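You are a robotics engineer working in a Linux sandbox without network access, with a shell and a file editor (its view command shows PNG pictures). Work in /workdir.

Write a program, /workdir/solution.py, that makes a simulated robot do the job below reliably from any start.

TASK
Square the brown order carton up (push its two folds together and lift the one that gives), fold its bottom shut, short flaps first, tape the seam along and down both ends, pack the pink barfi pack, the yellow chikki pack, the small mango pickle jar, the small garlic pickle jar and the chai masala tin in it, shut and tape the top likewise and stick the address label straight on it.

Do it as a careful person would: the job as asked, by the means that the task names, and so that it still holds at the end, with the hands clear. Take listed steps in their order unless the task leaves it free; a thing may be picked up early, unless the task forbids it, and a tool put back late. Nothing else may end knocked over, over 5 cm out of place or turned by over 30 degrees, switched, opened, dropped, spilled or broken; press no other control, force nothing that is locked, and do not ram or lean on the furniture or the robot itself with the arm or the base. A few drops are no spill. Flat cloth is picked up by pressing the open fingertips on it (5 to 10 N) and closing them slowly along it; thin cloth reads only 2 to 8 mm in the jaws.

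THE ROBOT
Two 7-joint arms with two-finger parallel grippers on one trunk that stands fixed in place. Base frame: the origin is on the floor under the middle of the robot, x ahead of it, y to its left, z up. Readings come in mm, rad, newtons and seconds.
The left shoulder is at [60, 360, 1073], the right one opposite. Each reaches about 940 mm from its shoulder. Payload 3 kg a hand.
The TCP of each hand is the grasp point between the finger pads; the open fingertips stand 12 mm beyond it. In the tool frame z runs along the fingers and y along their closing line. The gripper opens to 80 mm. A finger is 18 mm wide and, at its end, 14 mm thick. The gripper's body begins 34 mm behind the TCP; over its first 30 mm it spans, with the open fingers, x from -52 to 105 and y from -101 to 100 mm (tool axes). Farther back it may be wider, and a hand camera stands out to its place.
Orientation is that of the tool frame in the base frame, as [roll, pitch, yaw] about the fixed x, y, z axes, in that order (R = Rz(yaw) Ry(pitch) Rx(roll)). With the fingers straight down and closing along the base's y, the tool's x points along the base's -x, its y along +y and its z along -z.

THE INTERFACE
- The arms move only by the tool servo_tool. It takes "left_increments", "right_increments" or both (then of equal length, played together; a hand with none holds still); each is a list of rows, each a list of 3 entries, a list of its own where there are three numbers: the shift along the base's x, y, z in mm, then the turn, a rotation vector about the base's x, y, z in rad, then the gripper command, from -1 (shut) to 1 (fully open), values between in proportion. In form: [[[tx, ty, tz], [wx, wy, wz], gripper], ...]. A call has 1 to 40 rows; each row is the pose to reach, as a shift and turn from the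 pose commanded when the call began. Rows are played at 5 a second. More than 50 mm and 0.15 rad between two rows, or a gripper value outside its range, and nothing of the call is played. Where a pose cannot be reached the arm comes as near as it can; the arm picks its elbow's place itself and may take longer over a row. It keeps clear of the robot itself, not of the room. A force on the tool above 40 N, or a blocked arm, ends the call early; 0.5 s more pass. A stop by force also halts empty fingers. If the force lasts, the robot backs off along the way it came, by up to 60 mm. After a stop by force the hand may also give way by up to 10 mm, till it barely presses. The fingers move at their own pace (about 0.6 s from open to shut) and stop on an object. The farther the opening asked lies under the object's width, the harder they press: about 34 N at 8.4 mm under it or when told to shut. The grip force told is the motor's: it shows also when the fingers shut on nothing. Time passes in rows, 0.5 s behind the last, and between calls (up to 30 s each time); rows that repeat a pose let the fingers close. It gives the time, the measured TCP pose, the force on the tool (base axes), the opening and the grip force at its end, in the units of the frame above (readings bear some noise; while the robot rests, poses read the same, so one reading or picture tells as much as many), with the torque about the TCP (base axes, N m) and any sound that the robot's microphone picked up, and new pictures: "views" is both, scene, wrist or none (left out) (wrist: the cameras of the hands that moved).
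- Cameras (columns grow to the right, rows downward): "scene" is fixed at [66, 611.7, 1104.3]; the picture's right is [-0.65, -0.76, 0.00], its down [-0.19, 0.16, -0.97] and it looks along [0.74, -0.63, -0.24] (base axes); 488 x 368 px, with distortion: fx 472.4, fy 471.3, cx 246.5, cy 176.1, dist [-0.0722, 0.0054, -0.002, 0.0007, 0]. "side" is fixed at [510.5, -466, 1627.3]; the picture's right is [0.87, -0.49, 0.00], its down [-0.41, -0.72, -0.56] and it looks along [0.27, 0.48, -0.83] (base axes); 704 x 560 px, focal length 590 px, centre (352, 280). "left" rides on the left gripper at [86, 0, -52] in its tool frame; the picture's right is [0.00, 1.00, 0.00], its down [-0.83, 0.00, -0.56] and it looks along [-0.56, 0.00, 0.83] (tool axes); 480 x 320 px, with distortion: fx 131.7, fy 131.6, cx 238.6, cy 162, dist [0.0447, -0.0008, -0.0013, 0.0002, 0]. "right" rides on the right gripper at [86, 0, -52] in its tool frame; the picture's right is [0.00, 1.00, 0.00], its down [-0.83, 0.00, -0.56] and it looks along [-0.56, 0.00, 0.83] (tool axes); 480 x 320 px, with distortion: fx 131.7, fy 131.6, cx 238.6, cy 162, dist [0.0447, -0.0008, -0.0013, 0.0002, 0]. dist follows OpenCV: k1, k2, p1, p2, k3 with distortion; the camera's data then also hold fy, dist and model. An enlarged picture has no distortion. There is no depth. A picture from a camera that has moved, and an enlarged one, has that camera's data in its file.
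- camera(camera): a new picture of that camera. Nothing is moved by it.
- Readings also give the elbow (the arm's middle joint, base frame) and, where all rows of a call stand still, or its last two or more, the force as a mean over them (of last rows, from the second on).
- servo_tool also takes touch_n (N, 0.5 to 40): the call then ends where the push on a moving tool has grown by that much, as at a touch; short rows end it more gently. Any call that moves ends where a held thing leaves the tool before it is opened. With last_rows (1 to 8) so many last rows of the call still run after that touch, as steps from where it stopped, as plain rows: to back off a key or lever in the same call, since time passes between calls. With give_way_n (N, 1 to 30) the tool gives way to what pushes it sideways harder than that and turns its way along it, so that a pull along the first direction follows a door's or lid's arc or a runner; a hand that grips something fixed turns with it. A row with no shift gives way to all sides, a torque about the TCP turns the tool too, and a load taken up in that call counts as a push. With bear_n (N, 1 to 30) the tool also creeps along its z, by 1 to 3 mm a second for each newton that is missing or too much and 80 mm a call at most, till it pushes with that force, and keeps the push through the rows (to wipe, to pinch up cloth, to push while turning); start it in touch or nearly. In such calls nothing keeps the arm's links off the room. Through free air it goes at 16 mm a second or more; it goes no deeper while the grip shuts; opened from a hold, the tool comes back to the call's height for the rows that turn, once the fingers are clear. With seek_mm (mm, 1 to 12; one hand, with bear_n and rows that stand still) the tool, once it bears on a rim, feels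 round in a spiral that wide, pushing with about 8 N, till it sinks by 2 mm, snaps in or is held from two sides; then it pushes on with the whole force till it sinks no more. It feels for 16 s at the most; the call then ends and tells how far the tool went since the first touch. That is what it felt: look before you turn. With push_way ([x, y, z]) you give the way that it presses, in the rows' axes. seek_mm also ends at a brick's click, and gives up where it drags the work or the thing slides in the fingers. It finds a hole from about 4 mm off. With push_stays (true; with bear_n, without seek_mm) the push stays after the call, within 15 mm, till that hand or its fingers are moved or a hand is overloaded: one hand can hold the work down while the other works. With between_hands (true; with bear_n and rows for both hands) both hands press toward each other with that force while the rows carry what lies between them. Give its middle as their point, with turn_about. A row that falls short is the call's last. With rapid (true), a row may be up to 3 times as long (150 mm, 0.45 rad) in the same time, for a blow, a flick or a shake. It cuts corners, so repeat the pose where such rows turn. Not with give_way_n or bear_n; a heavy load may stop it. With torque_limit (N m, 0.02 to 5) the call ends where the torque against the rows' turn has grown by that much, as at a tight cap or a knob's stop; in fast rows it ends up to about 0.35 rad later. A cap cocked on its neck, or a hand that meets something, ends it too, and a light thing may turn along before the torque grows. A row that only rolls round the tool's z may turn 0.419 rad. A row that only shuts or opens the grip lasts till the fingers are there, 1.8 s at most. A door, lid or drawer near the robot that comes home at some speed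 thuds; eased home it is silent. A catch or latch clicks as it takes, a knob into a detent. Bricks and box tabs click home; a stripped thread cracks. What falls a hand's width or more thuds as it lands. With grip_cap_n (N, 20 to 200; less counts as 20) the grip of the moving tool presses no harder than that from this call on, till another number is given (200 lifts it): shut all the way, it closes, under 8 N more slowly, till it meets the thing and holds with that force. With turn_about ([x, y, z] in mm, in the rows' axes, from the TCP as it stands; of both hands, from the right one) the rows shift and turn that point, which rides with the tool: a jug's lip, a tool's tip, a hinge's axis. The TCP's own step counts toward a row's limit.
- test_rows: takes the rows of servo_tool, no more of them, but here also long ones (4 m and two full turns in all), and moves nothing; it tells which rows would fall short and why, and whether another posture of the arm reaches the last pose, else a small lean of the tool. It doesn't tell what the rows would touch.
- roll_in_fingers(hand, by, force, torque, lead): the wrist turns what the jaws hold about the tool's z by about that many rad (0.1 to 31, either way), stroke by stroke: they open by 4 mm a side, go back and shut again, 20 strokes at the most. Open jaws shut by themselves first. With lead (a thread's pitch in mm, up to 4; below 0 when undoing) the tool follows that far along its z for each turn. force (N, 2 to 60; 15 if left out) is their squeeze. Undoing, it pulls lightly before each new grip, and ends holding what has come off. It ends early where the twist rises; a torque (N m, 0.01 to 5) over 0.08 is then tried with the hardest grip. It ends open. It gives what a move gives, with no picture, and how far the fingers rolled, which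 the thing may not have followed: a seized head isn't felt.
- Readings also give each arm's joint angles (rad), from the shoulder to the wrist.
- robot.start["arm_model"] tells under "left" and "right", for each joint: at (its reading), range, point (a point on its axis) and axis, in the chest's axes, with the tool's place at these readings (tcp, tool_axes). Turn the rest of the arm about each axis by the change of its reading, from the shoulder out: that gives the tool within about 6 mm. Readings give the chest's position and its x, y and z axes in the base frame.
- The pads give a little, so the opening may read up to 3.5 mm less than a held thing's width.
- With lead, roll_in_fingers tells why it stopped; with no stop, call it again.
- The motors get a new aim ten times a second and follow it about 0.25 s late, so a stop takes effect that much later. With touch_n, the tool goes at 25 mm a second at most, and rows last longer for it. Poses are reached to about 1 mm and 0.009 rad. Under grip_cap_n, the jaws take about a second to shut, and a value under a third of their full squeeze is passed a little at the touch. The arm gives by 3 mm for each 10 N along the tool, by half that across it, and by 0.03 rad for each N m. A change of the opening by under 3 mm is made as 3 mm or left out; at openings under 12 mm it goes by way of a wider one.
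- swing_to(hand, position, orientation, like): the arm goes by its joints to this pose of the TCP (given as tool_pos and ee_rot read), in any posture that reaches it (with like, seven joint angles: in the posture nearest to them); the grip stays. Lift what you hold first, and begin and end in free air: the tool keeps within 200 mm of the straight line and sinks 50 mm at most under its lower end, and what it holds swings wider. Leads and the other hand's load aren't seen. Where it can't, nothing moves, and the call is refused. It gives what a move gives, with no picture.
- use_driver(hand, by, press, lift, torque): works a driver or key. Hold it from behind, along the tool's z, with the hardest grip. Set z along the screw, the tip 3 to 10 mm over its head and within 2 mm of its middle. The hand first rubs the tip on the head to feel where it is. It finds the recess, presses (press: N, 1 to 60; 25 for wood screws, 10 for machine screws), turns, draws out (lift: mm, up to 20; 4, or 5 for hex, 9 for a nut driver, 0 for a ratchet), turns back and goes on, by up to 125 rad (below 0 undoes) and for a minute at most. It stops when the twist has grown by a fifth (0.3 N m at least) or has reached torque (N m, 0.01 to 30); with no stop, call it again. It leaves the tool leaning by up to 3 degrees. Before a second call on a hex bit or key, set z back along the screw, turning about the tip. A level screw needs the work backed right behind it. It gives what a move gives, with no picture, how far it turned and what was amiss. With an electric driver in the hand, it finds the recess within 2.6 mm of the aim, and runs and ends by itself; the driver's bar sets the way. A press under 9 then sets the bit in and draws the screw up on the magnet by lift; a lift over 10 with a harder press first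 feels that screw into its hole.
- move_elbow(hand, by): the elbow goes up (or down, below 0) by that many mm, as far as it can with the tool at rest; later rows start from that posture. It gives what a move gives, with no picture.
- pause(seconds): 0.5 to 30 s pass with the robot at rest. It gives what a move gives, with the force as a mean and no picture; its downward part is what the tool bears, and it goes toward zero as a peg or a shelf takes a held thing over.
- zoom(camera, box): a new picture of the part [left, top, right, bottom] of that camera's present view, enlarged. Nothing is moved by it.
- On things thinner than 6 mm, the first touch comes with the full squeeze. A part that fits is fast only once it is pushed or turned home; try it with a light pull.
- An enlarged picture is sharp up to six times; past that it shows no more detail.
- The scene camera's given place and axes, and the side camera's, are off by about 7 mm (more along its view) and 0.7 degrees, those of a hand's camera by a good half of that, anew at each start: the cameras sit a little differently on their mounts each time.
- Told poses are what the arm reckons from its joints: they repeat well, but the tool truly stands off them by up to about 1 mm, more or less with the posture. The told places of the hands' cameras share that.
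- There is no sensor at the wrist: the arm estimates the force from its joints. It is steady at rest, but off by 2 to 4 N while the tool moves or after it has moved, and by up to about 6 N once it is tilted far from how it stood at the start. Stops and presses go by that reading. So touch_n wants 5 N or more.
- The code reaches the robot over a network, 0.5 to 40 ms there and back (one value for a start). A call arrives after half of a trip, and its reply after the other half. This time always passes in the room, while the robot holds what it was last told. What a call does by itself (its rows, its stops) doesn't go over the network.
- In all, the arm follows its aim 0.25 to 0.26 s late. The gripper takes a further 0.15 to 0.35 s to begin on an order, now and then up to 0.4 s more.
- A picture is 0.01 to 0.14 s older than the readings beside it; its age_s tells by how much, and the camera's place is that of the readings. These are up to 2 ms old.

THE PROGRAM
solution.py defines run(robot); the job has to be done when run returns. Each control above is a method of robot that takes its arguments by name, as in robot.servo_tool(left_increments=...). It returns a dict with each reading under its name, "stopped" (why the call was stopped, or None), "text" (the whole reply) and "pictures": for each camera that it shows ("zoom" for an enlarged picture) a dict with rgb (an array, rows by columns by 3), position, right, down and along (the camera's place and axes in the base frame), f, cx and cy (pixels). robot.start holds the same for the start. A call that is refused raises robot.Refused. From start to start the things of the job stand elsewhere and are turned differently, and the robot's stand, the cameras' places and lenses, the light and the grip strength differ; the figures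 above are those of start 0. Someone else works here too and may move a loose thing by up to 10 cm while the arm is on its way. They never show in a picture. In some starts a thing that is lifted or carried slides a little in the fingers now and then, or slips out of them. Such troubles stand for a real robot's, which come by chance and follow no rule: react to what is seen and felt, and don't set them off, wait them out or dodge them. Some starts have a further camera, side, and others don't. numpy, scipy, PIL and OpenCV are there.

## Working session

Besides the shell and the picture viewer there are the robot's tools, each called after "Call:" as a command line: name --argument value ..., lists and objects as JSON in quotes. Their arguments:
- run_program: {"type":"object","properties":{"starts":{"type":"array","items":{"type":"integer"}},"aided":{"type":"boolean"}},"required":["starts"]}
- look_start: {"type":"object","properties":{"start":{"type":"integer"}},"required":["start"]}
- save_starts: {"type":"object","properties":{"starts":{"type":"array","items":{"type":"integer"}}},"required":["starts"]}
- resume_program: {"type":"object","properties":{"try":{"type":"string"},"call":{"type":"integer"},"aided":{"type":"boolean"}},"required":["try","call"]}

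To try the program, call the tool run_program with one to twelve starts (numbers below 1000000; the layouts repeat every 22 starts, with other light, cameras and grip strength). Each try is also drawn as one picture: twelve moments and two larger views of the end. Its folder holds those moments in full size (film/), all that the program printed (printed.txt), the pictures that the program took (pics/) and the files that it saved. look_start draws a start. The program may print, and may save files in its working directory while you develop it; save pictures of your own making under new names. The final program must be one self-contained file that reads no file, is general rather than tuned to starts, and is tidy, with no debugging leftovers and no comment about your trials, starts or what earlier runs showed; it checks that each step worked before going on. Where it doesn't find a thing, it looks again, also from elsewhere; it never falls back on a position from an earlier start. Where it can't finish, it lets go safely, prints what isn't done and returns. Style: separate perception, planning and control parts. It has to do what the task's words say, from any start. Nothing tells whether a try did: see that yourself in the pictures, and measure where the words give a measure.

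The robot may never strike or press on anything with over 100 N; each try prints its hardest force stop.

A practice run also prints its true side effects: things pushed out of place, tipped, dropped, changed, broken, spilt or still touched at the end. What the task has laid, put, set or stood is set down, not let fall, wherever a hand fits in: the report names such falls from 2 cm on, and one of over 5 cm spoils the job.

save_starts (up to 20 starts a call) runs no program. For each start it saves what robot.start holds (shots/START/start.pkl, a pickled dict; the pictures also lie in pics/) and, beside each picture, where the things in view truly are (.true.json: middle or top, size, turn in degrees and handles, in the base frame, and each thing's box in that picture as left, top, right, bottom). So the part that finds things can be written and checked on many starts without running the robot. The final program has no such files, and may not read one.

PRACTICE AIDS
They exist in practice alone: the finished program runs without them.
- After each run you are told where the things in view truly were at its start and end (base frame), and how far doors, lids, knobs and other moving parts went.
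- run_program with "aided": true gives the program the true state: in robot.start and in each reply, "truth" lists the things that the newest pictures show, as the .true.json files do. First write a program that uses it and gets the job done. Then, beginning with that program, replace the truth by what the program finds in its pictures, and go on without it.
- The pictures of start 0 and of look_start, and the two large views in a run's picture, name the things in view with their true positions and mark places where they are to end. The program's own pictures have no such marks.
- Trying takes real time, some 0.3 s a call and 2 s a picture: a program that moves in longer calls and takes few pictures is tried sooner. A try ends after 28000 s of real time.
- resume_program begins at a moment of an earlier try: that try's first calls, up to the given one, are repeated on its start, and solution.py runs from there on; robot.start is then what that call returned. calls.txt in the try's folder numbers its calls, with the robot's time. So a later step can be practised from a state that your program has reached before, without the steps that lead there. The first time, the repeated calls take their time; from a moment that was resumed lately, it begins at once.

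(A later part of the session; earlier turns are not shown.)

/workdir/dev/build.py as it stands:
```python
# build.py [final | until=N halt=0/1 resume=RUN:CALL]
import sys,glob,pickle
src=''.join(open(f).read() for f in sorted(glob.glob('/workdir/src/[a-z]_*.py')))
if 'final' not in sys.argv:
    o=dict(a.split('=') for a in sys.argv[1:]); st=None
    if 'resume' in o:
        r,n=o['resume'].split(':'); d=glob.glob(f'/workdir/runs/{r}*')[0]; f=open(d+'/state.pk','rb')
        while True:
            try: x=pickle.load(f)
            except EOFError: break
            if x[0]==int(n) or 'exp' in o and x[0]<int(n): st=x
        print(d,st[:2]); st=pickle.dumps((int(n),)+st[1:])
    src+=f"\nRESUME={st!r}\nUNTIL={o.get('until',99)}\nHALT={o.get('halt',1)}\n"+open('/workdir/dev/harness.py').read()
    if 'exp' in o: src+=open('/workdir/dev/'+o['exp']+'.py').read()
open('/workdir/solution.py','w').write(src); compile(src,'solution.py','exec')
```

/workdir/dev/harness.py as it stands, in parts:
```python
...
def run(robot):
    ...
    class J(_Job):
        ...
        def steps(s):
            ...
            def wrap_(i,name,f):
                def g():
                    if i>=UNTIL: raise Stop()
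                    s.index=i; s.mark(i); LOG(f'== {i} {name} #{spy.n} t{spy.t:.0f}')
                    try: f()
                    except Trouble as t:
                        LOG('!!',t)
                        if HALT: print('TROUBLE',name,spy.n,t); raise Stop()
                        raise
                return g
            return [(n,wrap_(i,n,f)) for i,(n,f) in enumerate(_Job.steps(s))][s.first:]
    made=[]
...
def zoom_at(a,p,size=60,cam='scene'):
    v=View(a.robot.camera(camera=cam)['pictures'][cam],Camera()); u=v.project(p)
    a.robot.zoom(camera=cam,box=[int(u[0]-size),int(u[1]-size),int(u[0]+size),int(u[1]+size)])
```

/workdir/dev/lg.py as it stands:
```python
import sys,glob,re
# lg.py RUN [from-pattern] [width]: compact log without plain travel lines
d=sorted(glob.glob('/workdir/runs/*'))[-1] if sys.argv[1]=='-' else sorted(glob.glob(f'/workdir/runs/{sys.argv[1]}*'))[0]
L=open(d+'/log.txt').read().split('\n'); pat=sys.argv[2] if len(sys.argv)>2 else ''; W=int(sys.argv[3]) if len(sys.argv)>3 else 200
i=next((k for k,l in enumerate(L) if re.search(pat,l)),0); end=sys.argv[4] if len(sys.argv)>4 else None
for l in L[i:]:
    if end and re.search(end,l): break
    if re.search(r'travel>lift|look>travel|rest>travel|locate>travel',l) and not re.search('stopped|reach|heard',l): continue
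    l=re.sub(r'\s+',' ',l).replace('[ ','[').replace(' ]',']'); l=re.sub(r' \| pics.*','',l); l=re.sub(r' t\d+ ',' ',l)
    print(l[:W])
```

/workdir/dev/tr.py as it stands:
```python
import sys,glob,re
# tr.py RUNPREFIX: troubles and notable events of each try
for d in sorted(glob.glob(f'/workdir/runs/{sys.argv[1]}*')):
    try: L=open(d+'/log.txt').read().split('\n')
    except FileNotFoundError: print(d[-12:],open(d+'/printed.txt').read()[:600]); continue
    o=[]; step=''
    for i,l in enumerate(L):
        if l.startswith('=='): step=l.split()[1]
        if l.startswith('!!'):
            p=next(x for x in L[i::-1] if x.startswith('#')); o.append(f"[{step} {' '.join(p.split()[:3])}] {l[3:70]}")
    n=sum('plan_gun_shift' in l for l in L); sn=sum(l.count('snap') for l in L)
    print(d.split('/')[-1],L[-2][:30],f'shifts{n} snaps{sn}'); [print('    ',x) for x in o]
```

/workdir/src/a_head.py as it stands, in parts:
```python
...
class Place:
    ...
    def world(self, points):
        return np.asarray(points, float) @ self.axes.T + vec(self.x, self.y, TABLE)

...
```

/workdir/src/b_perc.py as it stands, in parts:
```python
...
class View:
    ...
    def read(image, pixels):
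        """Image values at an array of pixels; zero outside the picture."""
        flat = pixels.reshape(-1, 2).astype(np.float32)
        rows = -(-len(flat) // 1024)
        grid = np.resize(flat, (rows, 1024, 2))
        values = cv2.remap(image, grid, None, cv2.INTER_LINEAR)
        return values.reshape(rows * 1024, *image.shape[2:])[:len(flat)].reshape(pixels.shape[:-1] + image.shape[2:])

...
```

```bash
cd /workdir/dev; python3 - <<'E'
s=open('harness.py').read()
s=s.replace('''                        raise
                return g''','''                        raise
                    if i in (7,21): zoom_at(s.arms,s.carton.place.world((-90,0,s.carton.top-40)),55)
                return g''')
open('harness.py','w').write(s)
E
python3 build.py halt=0
```

```text
(no output)
```

Call:
run_program --starts '[27,28,29,30,31,32]'

```text
start 27: the program ran to its end; ended at 1244 s after 537 calls; force stops 0; side effects: none; picture: runs/095_start27/film.png
truly, at the start (base frame, mm): brown order carton middle [722.0, 62.0, 742.0], turned -87.0 degrees; pink barfi pack middle [788.0, 357.0, 758.0], turned 7.0 degrees; brown order carton inside top [678.0, 60.0, 828.0], turned -87.0 degrees; yellow chikki pack middle [899.0, 223.0, 755.0], turned -20.0 degrees; small mango pickle jar middle [659.0, 239.0, 761.0], turned -73.0 degrees; small garlic pickle jar middle [633.0, 341.0, 761.0], turned -88.0 degrees; chai masala tin middle [750.0, 252.0, 761.0], turned -93.0 degrees; address label middle [911.0, -274.0, 815.0], turned -82.0 degrees; brown order carton back bottom flap middle [637.0, -113.0, 752.0], turned to 0.0 degrees (shut 90.0, open 0.0); brown order carton right bottom flap middle [642.0, -147.0, 745.0], turned to -0.0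 degrees (shut 90.0, open 0.0); brown order carton left bottom flap middle [630.0, 92.0, 749.0], turned to 0.0 degrees (shut 90.0, open 0.0); brown order carton back wall middle [730.0, -108.0, 752.0], turned to 178.0 degrees (shut 90.0, open 0.0); brown order carton front bottom flap middle [628.0, 57.0, 742.0], turned to 0.0 degrees (shut 90.0, open 0.0); brown order carton left wall middle [720.0, 97.0, 749.0], turned to 2.0 degrees (shut 90.0, open 0.0); brown order carton back top flap middle [824.0, -103.0, 752.0], turned to 0.0 degrees (shut 90.0, open 0.0); brown order carton left top flap middle [810.0, 101.0, 749.0], turned to 0.0 degrees (shut 90.0, open 0.0)
truly, at the end (base frame, mm): brown order carton middle [625.0, -133.0, 792.0], turned 155.0 degrees; pink barfi pack middle [755.0, -64.0, 765.0], turned -115.0 degrees; brown order carton inside top [662.0, -54.0, 748.0], turned 155.0 degrees; yellow chikki pack middle [675.0, -27.0, 758.0], turned -115.0 degrees; small mango pickle jar middle [590.0, 12.0, 769.0], turned 173.0 degrees; small garlic pickle jar middle [642.0, -96.0, 765.0], turned 158.0 degrees; chai masala tin middle [566.0, -42.0, 768.0], turned -29.0 degrees; address label middle [642.0, -92.0, 845.0], turned -115.0 degrees; brown order carton front top flap middle [643.0, -94.0, 843.0], turned to 90.2 degrees (shut 90.0, open 0.0); red tape gun middle [733.0, -469.0, 769.0], turned 9.0 degrees; brown order carton right top flap middle [590.0, -21.0, 839.0], turned to 89.9 degrees (shut 90.0, open 0.0); brown order carton right wall middle [551.0, -3.0, 792.0], turned to 89.8 degrees (shut 90.0, open 0.0); brown order carton back top flap middle [680.0, -14.0, 843.0], turned to 90.1 degrees (shut 90.0, open 0.0); brown order carton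 left top flap middle [733.0, -87.0, 839.0], turned to 89.9 degrees (shut 90.0, open 0.0); brown order carton back wall middle [698.0, 25.0, 792.0], turned to 90.3 degrees (shut 90.0, open 0.0)
truly, parts that move: brown order carton back bottom flap turns from 90 (shut) to 0 (open) degrees: 0 at the start, 0 to 90.3 on the way, 90 at the end; brown order carton right bottom flap turns from 90 (shut) to 0 (open) degrees: -0 at the start, -0 to 116.1 on the way, 89.7 at the end; brown order carton left bottom flap turns from 90 (shut) to 0 (open) degrees: 0 at the start, 0 to 116.3 on the way, 89.7 at the end; brown order carton back wall turns from 90 (shut) to 0 (open) degrees: 178 at the start, 46.7 to 178 on the way, 90.3 at the end; brown order carton front bottom flap turns from 90 (shut) to 0 (open) degrees: 0 at the start, -0.2 to 90.3 on the way, 90 at the end; brown order carton left wall turns from 90 (shut) to 0 (open) degrees: 2 at the start, 2 to 133.3 on the way, 89.8 at the end; brown order carton back top flap turns from 90 (shut) to 0 (open) degrees: 0 at the start, 0 to 90.3 on the way, 90.1 at the end; brown order carton left top flap turns from 90 (shut) to 0 (open) degrees: 0 at the start, -1.5 to 114.8 on the way, 89.9 at the end

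start 28: the program ran to its end; ended at 1398 s after 629 calls; force stops 0; side effects: none; picture: runs/095_start28/film.png
truly, at the start (base frame, mm): brown order carton middle [691.0, 17.0, 742.0], turned -86.0 degrees; pink barfi pack middle [851.0, 333.0, 758.0], turned 16.0 degrees; brown order carton inside top [646.0, 14.0, 828.0], turned -86.0 degrees; yellow chikki pack middle [905.0, 219.0, 755.0], turned -11.0 degrees; small mango pickle jar middle [677.0, 187.0, 761.0], turned -97.0 degrees; small garlic pickle jar middle [681.0, 325.0, 761.0], turned -88.0 degrees; chai masala tin middle [791.0, 222.0, 761.0], turned -109.0 degrees; address label middle [912.0, -354.0, 815.0], turned -88.0 degrees; brown order carton back bottom flap middle [608.0, -158.0, 752.0], turned to 0.0 degrees (shut 90.0, open 0.0); brown order carton back wall middle [702.0, -152.0, 752.0], turned to 178.0 degrees (shut 90.0, open 0.0); brown order carton right bottom flap middle [615.0, -193.0, 745.0], turned to -0.0 degrees (shut 90.0, open 0.0); brown order carton right wall middle [704.0, -187.0, 745.0], turned to 2.0 degrees (shut 90.0, open 0.0); brown order carton back top flap middle [796.0, -146.0, 752.0], turned to 0.0 degrees (shut 90.0, open 0.0); brown order carton right top flap middle [794.0, -181.0, 745.0], turned to -0.0 degrees (shut 90.0, open 0.0); brown order carton front bottom flap middle [597.0, 11.0, 742.0], turned to 0.0 degrees (shut 90.0, open 0.0); brown order carton left bottom flap middle [598.0, 46.0, 749.0], turned to 0.0 degrees (shut 90.0, open 0.0)
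truly, at the end (base frame, mm): brown order carton middle [627.0, -130.0, 792.0], turned 157.0 degrees; pink barfi pack middle [755.0, -59.0, 765.0], turned -113.0 degrees; brown order carton inside top [660.0, -50.0, 748.0], turned 157.0 degrees; yellow chikki pack middle [672.0, -23.0, 758.0], turned -113.0 degrees; small mango pickle jar middle [641.0, -95.0, 765.0], turned 151.0 degrees; small garlic pickle jar middle [585.0, 11.0, 769.0], turned 166.0 degrees; chai masala tin middle [565.0, -42.0, 768.0], turned -50.0 degrees; address label middle [643.0, -90.0, 845.0], turned -113.0 degrees; brown order carton front top flap middle [644.0, -90.0, 843.0], turned to 90.2 degrees (shut 90.0, open 0.0); brown order carton right top flap middle [588.0, -19.0, 839.0], turned to 89.9 degrees (shut 90.0, open 0.0); brown order carton right wall middle [548.0, -3.0, 792.0], turned to 89.6 degrees (shut 90.0, open 0.0); brown order carton back top flap middle [677.0, -10.0, 843.0], turned to 90.1 degrees (shut 90.0, open 0.0); brown order carton back wall middle [693.0, 30.0, 792.0], turned to 90.4 degrees (shut 90.0, open 0.0); brown order carton left top flap middle [733.0, -81.0, 839.0], turned to 89.9 degrees (shut 90.0, open 0.0)
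truly, parts that move: brown order carton back bottom flap turns from 90 (shut) to 0 (open) degrees: 0 at the start, -0.1 to 90.3 on the way, 90 at the end; brown order carton back wall turns from 90 (shut) to 0 (open) degrees: 178 at the start, 48.3 to 178 on the way, 90.4 at the end; brown order carton right bottom flap turns from 90 (shut) to 0 (open) degrees: -0 at the start, -0 to 116 on the way, 89.7 at the end; brown order carton right wall turns from 90 (shut) to 0 (open) degrees: 2 at the start, 2 to 131.7 on the way, 89.6 at the end; brown order carton back top flap turns from 90 (shut) to 0 (open) degrees: 0 at the start, -0.6 to 90.3 on the way, 90.1 at the end; brown order carton right top flap turns from 90 (shut) to 0 (open) degrees: -0 at the start, -1.1 to 113.3 on the way, 89.9 at the end; brown order carton front bottom flap turns from 90 (shut) to 0 (open) degrees: 0 at the start, -0.4 to 90.3 on the way, 90 at the end; brown order carton left bottom flap turns from 90 (shut) to 0 (open) degrees: 0 at the start, 0 to 115.8 on the way, 89.7 at the end
Trouble in trying to pack the goods: the barfi pack has been moved

start 29: the program ran to its end; ended at 1287 s after 551 calls; force stops 0; side effects: none; picture: runs/095_start29/film.png
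truly, at the start (base frame, mm): brown order carton middle [721.0, 48.0, 742.0], turned -97.0 degrees; pink barfi pack middle [876.0, 322.0, 758.0], turned -8.0 degrees; brown order carton inside top [677.0, 54.0, 828.0], turned -97.0 degrees; yellow chikki pack middle [859.0, 233.0, 755.0], turned 0.0 degrees; small mango pickle jar middle [626.0, 244.0, 761.0], turned -90.0 degrees; small garlic pickle jar middle [699.0, 377.0, 761.0], turned -65.0 degrees; chai masala tin middle [713.0, 269.0, 761.0], turned -76.0 degrees; address label middle [833.0, -321.0, 815.0], turned -83.0 degrees; brown order carton back bottom flap middle [607.0, -108.0, 752.0], turned to 0.0 degrees (shut 90.0, open 0.0); brown order carton right bottom flap middle [606.0, -143.0, 745.0], turned to -0.0 degrees (shut 90.0, open 0.0); brown order carton front bottom flap middle [628.0, 60.0, 742.0], turned to 0.0 degrees (shut 90.0, open 0.0); brown order carton back wall middle [700.0, -120.0, 752.0], turned to 178.0 degrees (shut 90.0, open 0.0); brown order carton right wall middle [695.0, -155.0, 745.0], turned to 2.0 degrees (shut 90.0, open 0.0); brown order carton left bottom flap middle [637.0, 95.0, 749.0], turned to 0.0 degrees (shut 90.0, open 0.0); brown order carton left wall middle [726.0, 83.0, 749.0], turned to 2.0 degrees (shut 90.0, open 0.0); brown order carton back top flap middle [793.0, -132.0, 752.0], turned to 0.0 degrees (shut 90.0, open 0.0)
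truly, at the end (base frame, mm): brown order carton middle [643.0, -131.0, 792.0], turned 159.0 degrees; pink barfi pack middle [770.0, -55.0, 765.0], turned -111.0 degrees; brown order carton inside top [674.0, -50.0, 748.0], turned 159.0 degrees; yellow chikki pack middle [689.0, -24.0, 758.0], turned -111.0 degrees; small mango pickle jar middle [659.0, -96.0, 765.0], turned 159.0 degrees; small garlic pickle jar middle [600.0, 11.0, 769.0], turned -175.0 degrees; chai masala tin middle [581.0, -42.0, 768.0], turned -9.0 degrees; address label middle [659.0, -89.0, 845.0], turned -111.0 degrees; brown order carton front top flap middle [658.0, -91.0, 843.0], turned to 90.2 degrees (shut 90.0, open 0.0); brown order carton right top flap middle [600.0, -22.0, 839.0], turned to 89.9 degrees (shut 90.0, open 0.0); brown order carton right wall middle [560.0, -6.0, 792.0], turned to 89.7 degrees (shut 90.0, open 0.0); brown order carton back top flap middle [689.0, -9.0, 843.0], turned to 90.1 degrees (shut 90.0, open 0.0); red tape gun middle [773.0, -477.0, 769.0], turned 9.0 degrees; brown order carton back wall middle [704.0, 32.0, 792.0], turned to 90.3 degrees (shut 90.0, open 0.0); brown order carton left top flap middle [747.0, -78.0, 839.0], turned to 89.9 degrees (shut 90.0, open 0.0)
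truly, parts that move: brown order carton back bottom flap turns from 90 (shut) to 0 (open) degrees: 0 at the start, -0.1 to 90.3 on the way, 90 at the end; brown order carton right bottom flap turns from 90 (shut) to 0 (open) degrees: -0 at the start, -0 to 115.1 on the way, 89.7 at the end; brown order carton front bottom flap turns from 90 (shut) to 0 (open) degrees: 0 at the start, -0.4 to 90.3 on the way, 90 at the end; brown order carton back wall turns from 90 (shut) to 0 (open) degrees: 178 at the start, 47.6 to 178 on the way, 90.3 at the end; brown order carton right wall turns from 90 (shut) to 0 (open) degrees: 2 at the start, 2 to 132.4 on the way, 89.7 at the end; brown order carton left bottom flap turns from 90 (shut) to 0 (open) degrees: 0 at the start, 0 to 116 on the way, 89.7 at the end; brown order carton left wall turns from 90 (shut) to 0 (open) degrees: 2 at the start, 2 to 132.4 on the way, 89.7 at the end; brown order carton back top flap turns from 90 (shut) to 0 (open) degrees: 0 at the start, 0 to 90.3 on the way, 90.1 at the end

start 30: the program ran to its end; ended at 1252 s after 585 calls; force stops 5, the hardest at 46 N; side effects: order chikki was dropped, not set down; yellow chikki pack was let fall 20 cm into its place; picture: runs/095_start30/film.png
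truly, at the start (base frame, mm): pink barfi pack middle [758.0, 374.0, 758.0], turned -16.0 degrees; brown order carton inside top [655.0, 60.0, 828.0], turned -96.0 degrees; yellow chikki pack middle [842.0, 267.0, 755.0], turned -26.0 degrees; small mango pickle jar middle [642.0, 227.0, 761.0], turned -94.0 degrees; small garlic pickle jar middle [616.0, 330.0, 761.0], turned -114.0 degrees; chai masala tin middle [726.0, 283.0, 761.0], turned -97.0 degrees; address label middle [899.0, -205.0, 815.0], turned -106.0 degrees; brown order carton back bottom flap middle [590.0, -105.0, 752.0], turned to 0.0 degrees (shut 90.0, open 0.0); brown order carton right bottom flap middle [590.0, -140.0, 745.0], turned to -0.0 degrees (shut 90.0, open 0.0); brown order carton front bottom flap middle [606.0, 65.0, 742.0], turned to 0.0 degrees (shut 90.0, open 0.0); brown order carton left bottom flap middle [614.0, 99.0, 749.0], turned to 0.0 degrees (shut 90.0, open 0.0); brown order carton back wall middle [683.0, -114.0, 752.0], turned to 178.0 degrees (shut 90.0, open 0.0); brown order carton right wall middle [679.0, -149.0, 745.0], turned to 2.0 degrees (shut 90.0, open 0.0)
truly, at the end (base frame, mm): brown order carton middle [639.0, -133.0, 792.0], turned 161.0 degrees; pink barfi pack middle [761.0, -55.0, 765.0], turned -111.0 degrees; brown order carton inside top [667.0, -51.0, 748.0], turned 161.0 degrees; yellow chikki pack middle [770.0, 162.0, 765.0], turned 90.0 degrees; small mango pickle jar middle [591.0, 6.0, 769.0], turned 153.0 degrees; small garlic pickle jar middle [616.0, 330.0, 761.0], turned -114.0 degrees; chai masala tin middle [573.0, -49.0, 768.0], turned -27.0 degrees; address label middle [899.0, -205.0, 815.0], turned -106.0 degrees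; brown order carton front top flap middle [639.0, -133.0, 886.0], turned to 0.3 degrees (shut 90.0, open 0.0); brown order carton right top flap middle [552.0, -11.0, 882.0], turned to 0.1 degrees (shut 90.0, open 0.0); brown order carton back top flap middle [695.0, 31.0, 886.0], turned to 0.6 degrees (shut 90.0, open 0.0); red tape gun middle [754.0, -466.0, 769.0], turned -3.0 degrees; brown order carton right wall middle [552.0, -11.0, 792.0], turned to 89.9 degrees (shut 90.0, open 0.0); brown order carton back wall middle [695.0, 32.0, 792.0], turned to 90.1 degrees (shut 90.0, open 0.0); brown order carton left top flap middle [783.0, -90.0, 882.0], turned to -1.4 degrees (shut 90.0, open 0.0)
truly, parts that move: brown order carton back bottom flap turns from 90 (shut) to 0 (open) degrees: 0 at the start, -0.2 to 90.3 on the way, 90 at the end; brown order carton right bottom flap turns from 90 (shut) to 0 (open) degrees: -0 at the start, -0 to 115.2 on the way, 89.7 at the end; brown order carton front bottom flap turns from 90 (shut) to 0 (open) degrees: 0 at the start, -0.2 to 90.3 on the way, 90 at the end; brown order carton left bottom flap turns from 90 (shut) to 0 (open) degrees: 0 at the start, 0 to 115.6 on the way, 89.7 at the end; brown order carton back wall turns from 90 (shut) to 0 (open) degrees: 178 at the start, 47.4 to 178 on the way, 90.1 at the end; brown order carton right wall turns from 90 (shut) to 0 (open) degrees: 2 at the start, 2 to 132.6 on the way, 89.9 at the end; brown order carton left wall turns from 90 (shut) to 0 (open) degrees: 2 at the start, 2 to 132.6 on the way, 89.9 at the end; brown order carton back top flap turns from 90 (shut) to 0 (open) degrees: 0 at the start, -1.6 to 5.4 on the way, 0.6 at the end
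Trouble in trying to tape the bottom: the tape didn't take on the far end
Trouble in trying to tape the bottom: the tape didn't take on the far end
Trouble in trying to pack the goods: stopped in row 25 (left hand): the held thing left the tool; the commanded pose is now the measured one
Trouble in trying to pack the goods: stopped in row 14 (left hand): the force on the tool passed its limit at 46 N (the readings are from after the stop); the commanded pose is now the measured one
Trouble in trying to pack the goods: stopped in row 14 (left hand): the force on the tool passed its limit at 44 N (the readings are from after the stop); the commanded pose is now the measured one
Trouble in trying to pack the goods: stopped in row 13 (left hand): the force on the tool passed its limit at 40 N (the readings are from after the stop); the commanded pose is now the measured one
Trouble in trying to pack the goods: stopped in row 13 (left hand): the force on the tool passed its limit at 40 N (the readings are from after the stop); the commanded pose is now the measured one
Trouble in trying to pack the goods: stopped in row 15 (left hand): the force on the tool passed its limit at 40 N (the readings are from after the stop); the commanded pose is now the measured one
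Trouble in trying to pack the goods: the chikki pack isn't in the hand
Not done: pack the goods; fold the top's short flaps; fold the top's long flaps; tape the top; put the tape gun back; stick the label on; smooth the label; bring the hands clear

start 31: the program ran to its end; ended at 1296 s after 556 calls; force stops 1, the hardest at 40 N; side effects: none; picture: runs/095_start31/film.png
truly, at the start (base frame, mm): brown order carton middle [729.0, 22.0, 742.0], turned -94.0 degrees; pink barfi pack middle [781.0, 338.0, 758.0], turned 9.0 degrees; brown order carton inside top [684.0, 25.0, 828.0], turned -94.0 degrees; yellow chikki pack middle [899.0, 244.0, 755.0], turned 8.0 degrees; small mango pickle jar middle [649.0, 222.0, 761.0], turned -90.0 degrees; small garlic pickle jar middle [638.0, 329.0, 761.0], turned -87.0 degrees; chai masala tin middle [780.0, 231.0, 761.0], turned -123.0 degrees; address label middle [919.0, -222.0, 815.0], turned -85.0 degrees; brown order carton back bottom flap middle [622.0, -140.0, 752.0], turned to 0.0 degrees (shut 90.0, open 0.0); brown order carton right bottom flap middle [623.0, -176.0, 745.0], turned to -0.0 degrees (shut 90.0, open 0.0); brown order carton front bottom flap middle [635.0, 29.0, 742.0], turned to 0.0 degrees (shut 90.0, open 0.0); brown order carton back wall middle [716.0, -147.0, 752.0], turned to 178.0 degrees (shut 90.0, open 0.0); brown order carton left bottom flap middle [642.0, 64.0, 749.0], turned to 0.0 degrees (shut 90.0, open 0.0); brown order carton right wall middle [713.0, -183.0, 745.0], turned to 2.0 degrees (shut 90.0, open 0.0); brown order carton left wall middle [731.0, 57.0, 749.0], turned to 2.0 degrees (shut 90.0, open 0.0); brown order carton back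 top flap middle [809.0, -154.0, 752.0], turned to 0.0 degrees (shut 90.0, open 0.0)
truly, at the end (base frame, mm): brown order carton middle [633.0, -139.0, 792.0], turned 156.0 degrees; pink barfi pack middle [762.0, -69.0, 765.0], turned -115.0 degrees; brown order carton inside top [668.0, -59.0, 748.0], turned 156.0 degrees; yellow chikki pack middle [679.0, -32.0, 758.0], turned -114.0 degrees; small mango pickle jar middle [596.0, 4.0, 769.0], turned 157.0 degrees; small garlic pickle jar middle [648.0, -102.0, 765.0], turned 158.0 degrees; chai masala tin middle [574.0, -49.0, 768.0], turned -52.0 degrees; address label middle [649.0, -98.0, 845.0], turned -114.0 degrees; brown order carton front top flap middle [651.0, -99.0, 843.0], turned to 90.2 degrees (shut 90.0, open 0.0); red tape gun middle [762.0, -376.0, 769.0], turned 6.0 degrees; brown order carton right top flap middle [596.0, -27.0, 839.0], turned to 89.9 degrees (shut 90.0, open 0.0); brown order carton right wall middle [557.0, -9.0, 792.0], turned to 89.7 degrees (shut 90.0, open 0.0); brown order carton back top flap middle [686.0, -19.0, 843.0], turned to 90.1 degrees (shut 90.0, open 0.0); brown order carton left top flap middle [740.0, -91.0, 839.0], turned to 89.9 degrees (shut 90.0, open 0.0); brown order carton back wall middle [703.0, 20.0, 792.0], turned to 90.3 degrees (shut 90.0, open 0.0)
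truly, parts that move: brown order carton back bottom flap turns from 90 (shut) to 0 (open) degrees: 0 at the start, -0.2 to 90.3 on the way, 90 at the end; brown order carton right bottom flap turns from 90 (shut) to 0 (open) degrees: -0 at the start, -0 to 115.8 on the way, 89.7 at the end; brown order carton front bottom flap turns from 90 (shut) to 0 (open) degrees: 0 at the start, -0.2 to 90.3 on the way, 90 at the end; brown order carton back wall turns from 90 (shut) to 0 (open) degrees: 178 at the start, 47.3 to 178 on the way, 90.3 at the end; brown order carton left bottom flap turns from 90 (shut) to 0 (open) degrees: 0 at the start, 0 to 116.8 on the way, 89.7 at the end; brown order carton right wall turns from 90 (shut) to 0 (open) degrees: 2 at the start, 2 to 132.7 on the way, 89.7 at the end; brown order carton left wall turns from 90 (shut) to 0 (open) degrees: 2 at the start, 2 to 132.7 on the way, 89.7 at the end; brown order carton back top flap turns from 90 (shut) to 0 (open) degrees: 0 at the start, -0.1 to 90.3 on the way, 90.1 at the end
Trouble in trying to smooth the label: stopped in row 9 (right hand): the force on the tool passed its limit at 40 N (the readings are from after the stop); the commanded pose is now the measured one

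start 32: the program ran to its end; ended at 1254 s after 535 calls; force stops 0; side effects: none; picture: runs/095_start32/film.png
truly, at the start (base frame, mm): brown order carton middle [736.0, 47.0, 742.0], turned -87.0 degrees; pink barfi pack middle [801.0, 327.0, 758.0], turned -5.0 degrees; brown order carton inside top [692.0, 45.0, 828.0], turned -87.0 degrees; yellow chikki pack middle [867.0, 236.0, 755.0], turned 18.0 degrees; small mango pickle jar middle [629.0, 224.0, 761.0], turned -104.0 degrees; small garlic pickle jar middle [620.0, 356.0, 761.0], turned -58.0 degrees; chai masala tin middle [762.0, 224.0, 761.0], turned -88.0 degrees; address label middle [772.0, -304.0, 815.0], turned -88.0 degrees; brown order carton back bottom flap middle [650.0, -127.0, 752.0], turned to 0.0 degrees (shut 90.0, open 0.0); brown order carton right bottom flap middle [656.0, -161.0, 745.0], turned to -0.0 degrees (shut 90.0, open 0.0); brown order carton back wall middle [744.0, -122.0, 752.0], turned to 178.0 degrees (shut 90.0, open 0.0); brown order carton right wall middle [746.0, -158.0, 745.0], turned to 2.0 degrees (shut 90.0, open 0.0); brown order carton front bottom flap middle [643.0, 43.0, 742.0], turned to 0.0 degrees (shut 90.0, open 0.0); label feeder middle [798.0, -303.0, 777.0], turned -88.0 degrees; brown order carton left bottom flap middle [645.0, 78.0, 749.0], turned to 0.0 degrees (shut 90.0, open 0.0); brown order carton back top flap middle [838.0, -118.0, 752.0], turned to 0.0 degrees (shut 90.0, open 0.0)
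truly, at the end (base frame, mm): brown order carton middle [627.0, -141.0, 792.0], turned 155.0 degrees; pink barfi pack middle [756.0, -73.0, 765.0], turned -116.0 degrees; brown order carton inside top [664.0, -62.0, 748.0], turned 155.0 degrees; yellow chikki pack middle [679.0, -37.0, 758.0], turned -115.0 degrees; small mango pickle jar middle [591.0, 2.0, 769.0], turned 145.0 degrees; small garlic pickle jar middle [644.0, -106.0, 765.0], turned -174.0 degrees; chai masala tin middle [569.0, -51.0, 768.0], turned -23.0 degrees; address label middle [647.0, -102.0, 845.0], turned -115.0 degrees; brown order carton front top flap middle [646.0, -102.0, 843.0], turned to 90.2 degrees (shut 90.0, open 0.0); red tape gun middle [735.0, -479.0, 769.0], turned 14.0 degrees; brown order carton right top flap middle [592.0, -29.0, 839.0], turned to 89.9 degrees (shut 90.0, open 0.0); label feeder middle [798.0, -303.0, 777.0], turned -88.0 degrees; brown order carton right wall middle [553.0, -11.0, 792.0], turned to 89.7 degrees (shut 90.0, open 0.0); brown order carton back top flap middle [682.0, -22.0, 843.0], turned to 90.1 degrees (shut 90.0, open 0.0); brown order carton left top flap middle [735.0, -95.0, 839.0], turned to 89.9 degrees (shut 90.0, open 0.0); brown order carton back wall middle [700.0, 17.0, 792.0], turned to 90.3 degrees (shut 90.0, open 0.0)
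truly, parts that move: brown order carton back bottom flap turns from 90 (shut) to 0 (open) degrees: 0 at the start, 0 to 90.3 on the way, 90 at the end; brown order carton right bottom flap turns from 90 (shut) to 0 (open) degrees: -0 at the start, -0 to 115.6 on the way, 89.7 at the end; brown order carton back wall turns from 90 (shut) to 0 (open) degrees: 178 at the start, 47.6 to 178 on the way, 90.3 at the end; brown order carton right wall turns from 90 (shut) to 0 (open) degrees: 2 at the start, 2 to 132.4 on the way, 89.7 at the end; brown order carton front bottom flap turns from 90 (shut) to 0 (open) degrees: 0 at the start, -0.1 to 90.3 on the way, 90 at the end; brown order carton left bottom flap turns from 90 (shut) to 0 (open) degrees: 0 at the start, 0 to 116.2 on the way, 89.7 at the end; brown order carton back top flap turns from 90 (shut) to 0 (open) degrees: 0 at the start, -1.3 to 90.3 on the way, 90.1 at the end; brown order carton left wall turns from 90 (shut) to 0 (open) degrees: 2 at the start, 2 to 132.4 on the way, 89.7 at the end
```

```bash
cd /workdir/dev; python3 tr.py 095; python3 lg.py 095_start30 "== 6 " 190 "== 7 " | cut -c1-200 | head -120
```

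```text
095_start27 == end #537 t1244 shifts0 snaps2
095_start28 == end #629 t1398 shifts4 snaps2
     [12 #314 t720 locate>travel] the barfi pack has been moved
095_start29 == end #551 t1287 shifts0 snaps2
095_start30 == end #585 t1252 shifts0 snaps2
     [6 #153 t392 tape_far_end>roll] the tape didn't take on the far end
     [6 #204 t491 tape_far_end>roll] the tape didn't take on the far end
     [13 #433 t966 set_in>travel] stopped in row 25 (left hand): the held thing left the tool; the co
     [13 #448 t993 locate>travel] stopped in row 14 (left hand): the force on the tool passed its lim
     [13 #464 t1021 locate>travel] stopped in row 14 (left hand): the force on the tool passed its lim
     [13 #479 t1048 locate>travel] stopped in row 13 (left hand): the force on the tool passed its lim
     [13 #494 t1074 locate>travel] stopped in row 13 (left hand): the force on the tool passed its lim
     [13 #509 t1101 locate>travel] stopped in row 15 (left hand): the force on the tool passed its lim
     [13 #578 t1235 seize>grip] the chikki pack isn't in the hand
095_start31 == end #556 t1296 shifts0 snaps4
     [20 #514 t1215 g>smooth_label] stopped in row 9 (right hand): the force on the tool passed its lim
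095_start32 == end #535 t1254 shifts0 snaps2
== 6 tape the bottom #126 t336
#128 tape>travel l[592.4 -32.2 1021.4] F[0. 0.8 -0.2] w79.6 
#129 tape>hold_down l[593.6 -32.2 949.2] F[-0.3 0.6 9.2] w78.8 
#130 hold_down>bear l[593.4 -33.7 940.9] F[-6. 3.7 24.7] w78.5 
 find_carton -> (668.1,-59.4,-20.0) skew90.5 [90. 87.5 90. 87.7] |
 find_thing tape gun -> (696.8,-481.1,-3.1) |
 plan_gun_rest -> (696.8,-481.1,-3.1) 0.0s
 plan_gun_rest -> (696.8,-481.1,-3.1) 0.0s
#139 approach>travel r[704.8 -481.2 837.3] F[-0.1 0. -0.2] w51.8 
 find_thing tape gun -> (696.4,-481.1,-3.1) |
#141 take_gun>descend r[705.1 -481.4 767.4] F[1. 0. -0.7] w51.8 
#142 take_gun>grip r[705.7 -481.4 767.4] F[1.2 0.5 -1.] w27.0 g0.1 
#143 tape>take_gun r[723.1 -482.3 767.1] F[-0.4 -1.1 -0.3] w27.0 
#144 seize>grip r[723.3 -482.1 767.1] F[-0.2 -0.7 0.1] w22.0 g27.5 M[0.03, -0.08, -0.08] 
#145 take_gun>lift r[722.6 -482.4 1016.8] F[-0.4 0.1 -4.5] w22.0 M[-0.12, 0.11, -0.07] 
#146 tape>tape_far_end r[803.3 -266.6 1155.3] F[-0.3 -1.2 -3.5] w22.0 M[0.49, -0.42, -0.27] 
#147 tape>tape_far_end r[889.5 -137.8 1025.1] F[-1. -1.3 -4.] w22.0 M[0.45, -0.62, -0.18] 
#148 tape_far_end>feel r[884.8 -136.5 1025.7] F[0.1 -1.3 -4.2] w22.0 M[0.56, -0.42, -0.05] 
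#149 tape_far_end>feel r[882.4 -134.8 1025.] F[-0.5 -2.2 -4.4] w22.0 M[0.65, -0.47, -0.14] 
#150 tape_far_end>feel r[880.1 -134.3 1025.4] F[0.9 -2.2 -2.9] w22.0 M[0.34, -0.67, -0.29] 
#151 tape_far_end>feel r[877.7 -134. 1025.8] F[3. -3.1 -3.8] w22.0 M[0.3, -1.11, -0.33] 
#152 tape_far_end>feel r[875.4 -133.8 1025.1] F[5.3 -3.4 -3.7] w22.0 M[0.34, -1.34, -0.36] 
#153 tape_far_end>roll r[873.5 -133.8 1066.9] F[3.9 -2.1 -4.2] w22.3 M[0.1, -1.09, -0.46] 
!! the tape didn't take on the far end
#154 let_go>wait l[593.9 -33.7 940.9] F[-5. 2.7 25.6] w78.5 r[873.5 -133.8 1067.] F[3.7 -1.7 -4.] w22.3 M[0.1, -1.1, -0.49] 
#155 let_go>lift r[873.5 -133.7 1067.] F[3.8 -1.8 -4.1] w22.3 M[0.11, -1.09, -0.47] 
#156 let_go>put_back r[648.3 -397.5 1100.2] F[-0.9 -1.5 -4.5] w22.0 M[0.12, 0.07, -0.11] 
#157 put_back>set_down r[720.7 -480.4 788.8] F[0.9 0.8 -3.9] w22.0 M[-0.15, 0.0, 0.03] 
#158 set_down>release r[721.4 -480.6 768.1] F[-3.1 -0.8 0.9] w22.0 M[0.03, -0.6, 0.14] 
#159 release>grip r[721.1 -480.3 767.] F[-0.5 0.3 -0.2] w51.8 g0.1 
#160 put_back>set_down r[721. -480.6 836.8] F[0.3 0.5 -0.5] w51.8 
#161 let_go>grip l[594.1 -33.9 941.] F[-3.9 1.7 24.8] w78.8 g0.1 
#162 _run_code>let_go l[594.4 -32.5 945.3] F[1.3 -0.8 5.9] w79.6 
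#163 let_go>grip r[721.5 -480.4 836.6] F[0.4 0.3 -0.1] w61.9 g0.0 
#164 _run_code>let_go r[721.6 -480.3 852.2] F[-0.3 -0.9 -0.7] w61.9 
#165 let_go>lift l[593. -31.8 1045.3] F[-0.9 0.6 -0.8] w79.6 
#168 let_go>lift r[721.9 -480.4 1059.6] F[-0.2 -1.2 -0.7] w61.9 
#170 look_afresh>travel l[635.9 67.8 1111.3] F[0.3 0.5 -1.6] w79.6 r[687.7 -186.4 1111.4] F[0.2 0.2 -1.7] w61.9 
 find_carton -> (667.1,-60.5,-21.1) skew89.6 [90.7 52.1 92.5 53.] |
 find_carton -> (667.1,-60.5,-21.1) skew89.6 [93.6 52.2 78.8 53.1] |
 find_carton_among -> (667.1,-60.5,-21.1) skew89.6 [90.7 52.1 92.5 53.] |
== 6 tape the bottom #172 t429
#174 tape>travel l[592.2 -32.2 1021.4] F[-1.6 1.1 -0.7] w79.6 
#175 tape>hold_down l[593.1 -32.3 948.8] F[-1.6 1.9 9.] w79.2 
#176 hold_down>bear l[592.7 -33.6 940.9] F[-7.2 4. 26.] w78.5 
 find_carton -> (667.2,-59.6,-20.0) skew90.3 [90. 89. 90. 89.1] |
 find_thing tape gun -> (701.6,-478.8,-4.5) |
 plan_gun_rest -> (696.8,-481.1,-3.1) 0.0s
 plan_gun_rest -> (701.6,-478.8,-4.5) 0.0s
#185 approach>travel r[708.3 -477. 837.1] F[-0.3 -0.8 -0.3] w51.8 
 find_thing tape gun -> (701.2,-478.8,-4.5) |
#187 take_gun>descend r[707.9 -476.8 767.4] F[-2. -1. -0.5] w51.8 
#188 take_gun>grip r[708.2 -477.3 767.3] F[-1.4 -1.2 0.4] w27.0 g0.1 
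#189 tape>take_gun r[725.5 -478.5 767.2] F[-0.9 -1.2 -0.6] w27.0 
#190 seize>grip r[726.2 -478.1 767.6] F[-0.5 -0.8 2.2] w22.0 g27.4 M[0.17, 0.04, -0.04] 
#191 take_gun>lift r[725.4 -478.1 1017.] F[-1.4 0. -5.2] w22.0 M[0.01, -0.04, -0.02] 
#192 tape>tape_far_end r[800.9 -264.4 1155.8] F[-1.2 -0.8 -3.7] w22.0 M[0.45, -0.43, -0.36] 
#193 tape>tape_far_end r[887. -135.8 1026.] F[-1.2 -0.9 -4.] w22.0 M[0.4, -0.49, -0.29] 
#194 tape_far_end>feel r[882.8 -134.6 1025.1] F[2.1 -2.7 -4.5] w22.0 M[0.59, -0.85, -0.1] 
#195 tape_far_end>feel r[880.6 -134.4 1026.] F[3.2 -3.3 -3.8] w22.0 M[0.33, -0.91, -0.38] heard: rip
#196 tape_far_end>feel r[878. -132.8 1025.7] F[4.1 -3.2 -3.8] w22.3 M[0.15, -1.09, -0.17] 
#197 tape_far_end>feel r[875. -132.4 1025.7] F[5.3 -2.6 -4.1] w22.7 M[0.44, -1.14, 0.0] 
#198 tape_far_end>feel r[872.5 -131.5 1026.6] F[4.5 -1.8 -3.8] w22.7 M[0.41, -1.09, -0.31] 
#199 tape_far_end>feel r[870.2 -130.9 1026.] F[4.3 -2.2 -4.] w23.0 M[0.46, -1.17, -0.39] 
#200 tape_far_end>feel r[867.5 -129.5 1025.6] F[3.8 -3.4 -4.4] w23.4 M[0.33, -1.4, -0.56] 
#201 tape_far_end>feel r[864.5 -129.2 1025.8] F[5.3 -4.5 -3.8] w23.8 M[0.2, -1.4, -0.24] 
#202 tape_far_end>feel r[862.1 -128.5 1026.6] F[6.5 -4.5 -4.9] w23.8 M[0.16, -1.58, -0.24] 
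#203 tape_far_end>feel r[859.3 -127.7 1025.7] F[7.9 -4.2 -4.4] w24.1 M[0.17, -1.71, -0.19] 
#204 tape_far_end>roll r[857.2 -126. 1066.9] F[6.3 -2.8 -5.1] w24.5 M[0.24, -1.39, -0.45] 
!! the tape didn't take on the far end
#205 let_go>wait l[593.1 -33.8 940.8] F[-5.4 2.9 25.7] w78.8 r[857.2 -126.1 1067.] F[6.1 -2.8 -5.6] w24.5 M[0.29, -1.41, -0.49] 
#206 let_go>lift r[857.2 -126.1 1067.] F[6.3 -2.7 -5.1] w24.5 M[0.24, -1.39, -0.46] 
#207 let_go>put_back r[647.5 -398.6 1099.7] F[1.1 -0.2 -4.3] w22.0 M[0.05, 0.16, -0.09] heard: snap
#208 put_back>set_down r[721.3 -481.4 788.7] F[0.6 -0.2 -3.3] w22.0 M[-0.1, 0.23, 0.23] 
#209 set_down>release r[720.6 -480.6 768.4] F[1.9 0.4 0.5] w22.0 M[0.0, -0.44, 0.02] 
#210 release>grip r[720.5 -480.6 767.4] F[1.5 -0.6 0.5] w51.8 g0.1 
#211 put_back>set_down r[720.6 -480.5 836.9] F[0. -1.1 -0.6] w51.8 
#212 let_go>grip l[593.3 -33.9 940.9] F[-3.8 2.1 25.2] w78.8 g0.0 
#213 _run_code>let_go l[593. -32.8 944.9] F[0.8 0.2 6.3] w79.2 
#214 let_go>grip r[721. -480.7 836.5] F[-0.1 -1.2 -0.3] w61.9 g0.0 
#215 _run_code>let_go r[720.8 -480.2 851.7] F[-0.2 0.6 0.3] w61.9 
#216 let_go>lift l[592.4 -31.8 1045.5] F[-1.5 0.4 -0.6] w79.6 
#219 let_go>lift r[721.5 -480.6 1060.2] F[0.1 -0.8 0.] w61.9 
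#221 rest>unwind l[519.8 299.9 1079.5] F[-0.7 0.5 -0.5] w79.6 r[520.4 -379.9 1079.8] F[-0.1 0.5 -0.3] w61.9 
#222 look_afresh>travel l[635.5 67.4 1111.2] F[-0.1 0. -1.7] w79.6 r[687.6 -189.6 1111.6] F[-0.3 -0.4 -0.9] w61.9 
 find_carton -> (667.1,-60.9,-21.4) skew89.7 [93.1 52.1 89.5 52.7] |
 find_carton -> (667.0,-60.8,-21.4) skew89.6 [98.2 52.1 81.2 53.1] |
 find_carton_among -> (667.0,-60.8,-21.4) skew89.6 [98.2 52.1 81.2 53.1] |
== 6 tape the bottom #224 t531
#226 tape>travel l[592. -31.7 1021.6] F[-2.4 0.3 -0.1] w79.6 
#227 tape>hold_down l[592.9 -32.8 948.3] F[-1.6 -0.4 9.6] w78.8 
#228 hold_down>bear l[592.9 -33.3 940.8] F[-6.8 3.6 24.8] w78.5 
 find_carton -> (667.3,-58.7,-20.5) skew90.1 [90. 87.5 90. 87.3] |
 find_thing tape gun -> (704.0,-479.0,-5.2) |
 plan_gun_rest -> (696.8,-481.1,-3.1) 0.0s
 plan_gun_rest -> (704.0,-479.0,-5.2) 0.0s
#237 approach>travel r[712.2 -480.2 837.3] F[-0.7 0.2 -0.6] w51.8 
 find_thing tape gun -> (703.3,-479.0,-5.1) |
#239 take_gun>descend r[712.2 -480. 767.5] F[-0.3 0.4 -0.2] w51.8 
#240 take_gun>grip r[711.7 -480. 767.] F[-0.6 -0.1 -0.7] w27.0 g0.1 
#241 tape>take_gun r[729.7 -481.3 767.1] F[-1.6 -0.4 0.3] w27.0 
#242 seize>grip r[730. -481.4 767.9] F[-1.9 -0.9 4.1] w22.0 g26.8 M[0.3, -0.16, -0.02] 
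#243 take_gun>lift r[729.1 -481.5 1016.8] F[-0.2 0.7 -5.2] w22.0 M[0.05, 0.18, 0.11] 
#244 tape>tape_far_end r[800.3 -267. 1155.] F[-1.3 -1.6 -4.4] w22.0 M[0.61, -0.46, -0.36] 
#245 tape>tape_far_end r[887.5 -139. 1025.1] F[-0.8 -0.3 -4.8] w22.0 M[0.53, -0.56, -0.23] 
#246 tape_far_end>feel r[883.4 -137.1 1025.2] F[-1.9 -2.1 -4.1] w22.0 M[0.65, -0.64, -0.37] 
#247 tape_far_end>feel r[880.5 -136.4 1025.7] F[-1.6 -0.5 -4.7] w22.0 M[0.67, -0.48, -0.34] 
#248 tape_far_end>feel r[878.1 -136. 1024.7] F[1.4 -1.2 -4.1] w22.0 M[0.47, -0.82, -0.24] 
#249 tape_far_end>feel r[876.2 -135.4 1025.] F[2.6 -2. -3.4] w22.0 M[0.29, -1.08, -0.33] 
#250 tape_far_end>feel r[873.6 -134.8 1025.6] F[4.4 -3.3 -4.1] w22.0 M[0.31, -1.13, -0.11] 
#251 tape_far_end>feel r[871.4 -134. 1025.4] F[4.7 -3.9 -5.3] w22.3 M[0.39, -1.27, -0.16] 
#252 tape_far_end>feel r[868.3 -133. 1025.] F[5. -4.3 -4.7] w22.7 M[0.31, -1.35, -0.16] 
#253 tape_far_end>roll r[866. -131.8 1067.] F[3. -3.7 -4.5] w23.0 M[0.28, -1.11, -0.36] heard: rip, rip
#254 tape_far_end>roll r[821.3 -113.4 1114.8] F[-1.7 -1.5 -4.9] w22.0 M[0.68, -0.5, -0.24] 
#255 tape_seam>feel r[820.8 -113.6 1112.4] F[-1.6 -1. -4.] w22.0 M[0.45, -0.36, -0.24] 
#256 tape_seam>feel r[821.1 -113.6 1107.5] F[-0.5 -1.8 -3.4] w22.0 M[0.51, -0.25, -0.09] 
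#257 tape_seam>feel r[821.4 -114.1 1107.2] F[-0.5 -0.6 0.2] w22.0 M[0.6, -0.14, -0.21] heard: rip
#258 tape_seam>feel r[821. -114. 1107.1] F[0.1 -1. 3.8] w22.0 M[0.57, -0.09, -0.19] 
#259 tape_seam>roll r[745.1 -85.2 1107.3] F[0.2 -2.6 2.6] w22.0 M[0.79, -0.31, -0.22] heard: rip, rip
#260 tape_seam>release_seam l[661.7 155.5 1022.] F[-1. 0.5 -0.2] w79.6 
```

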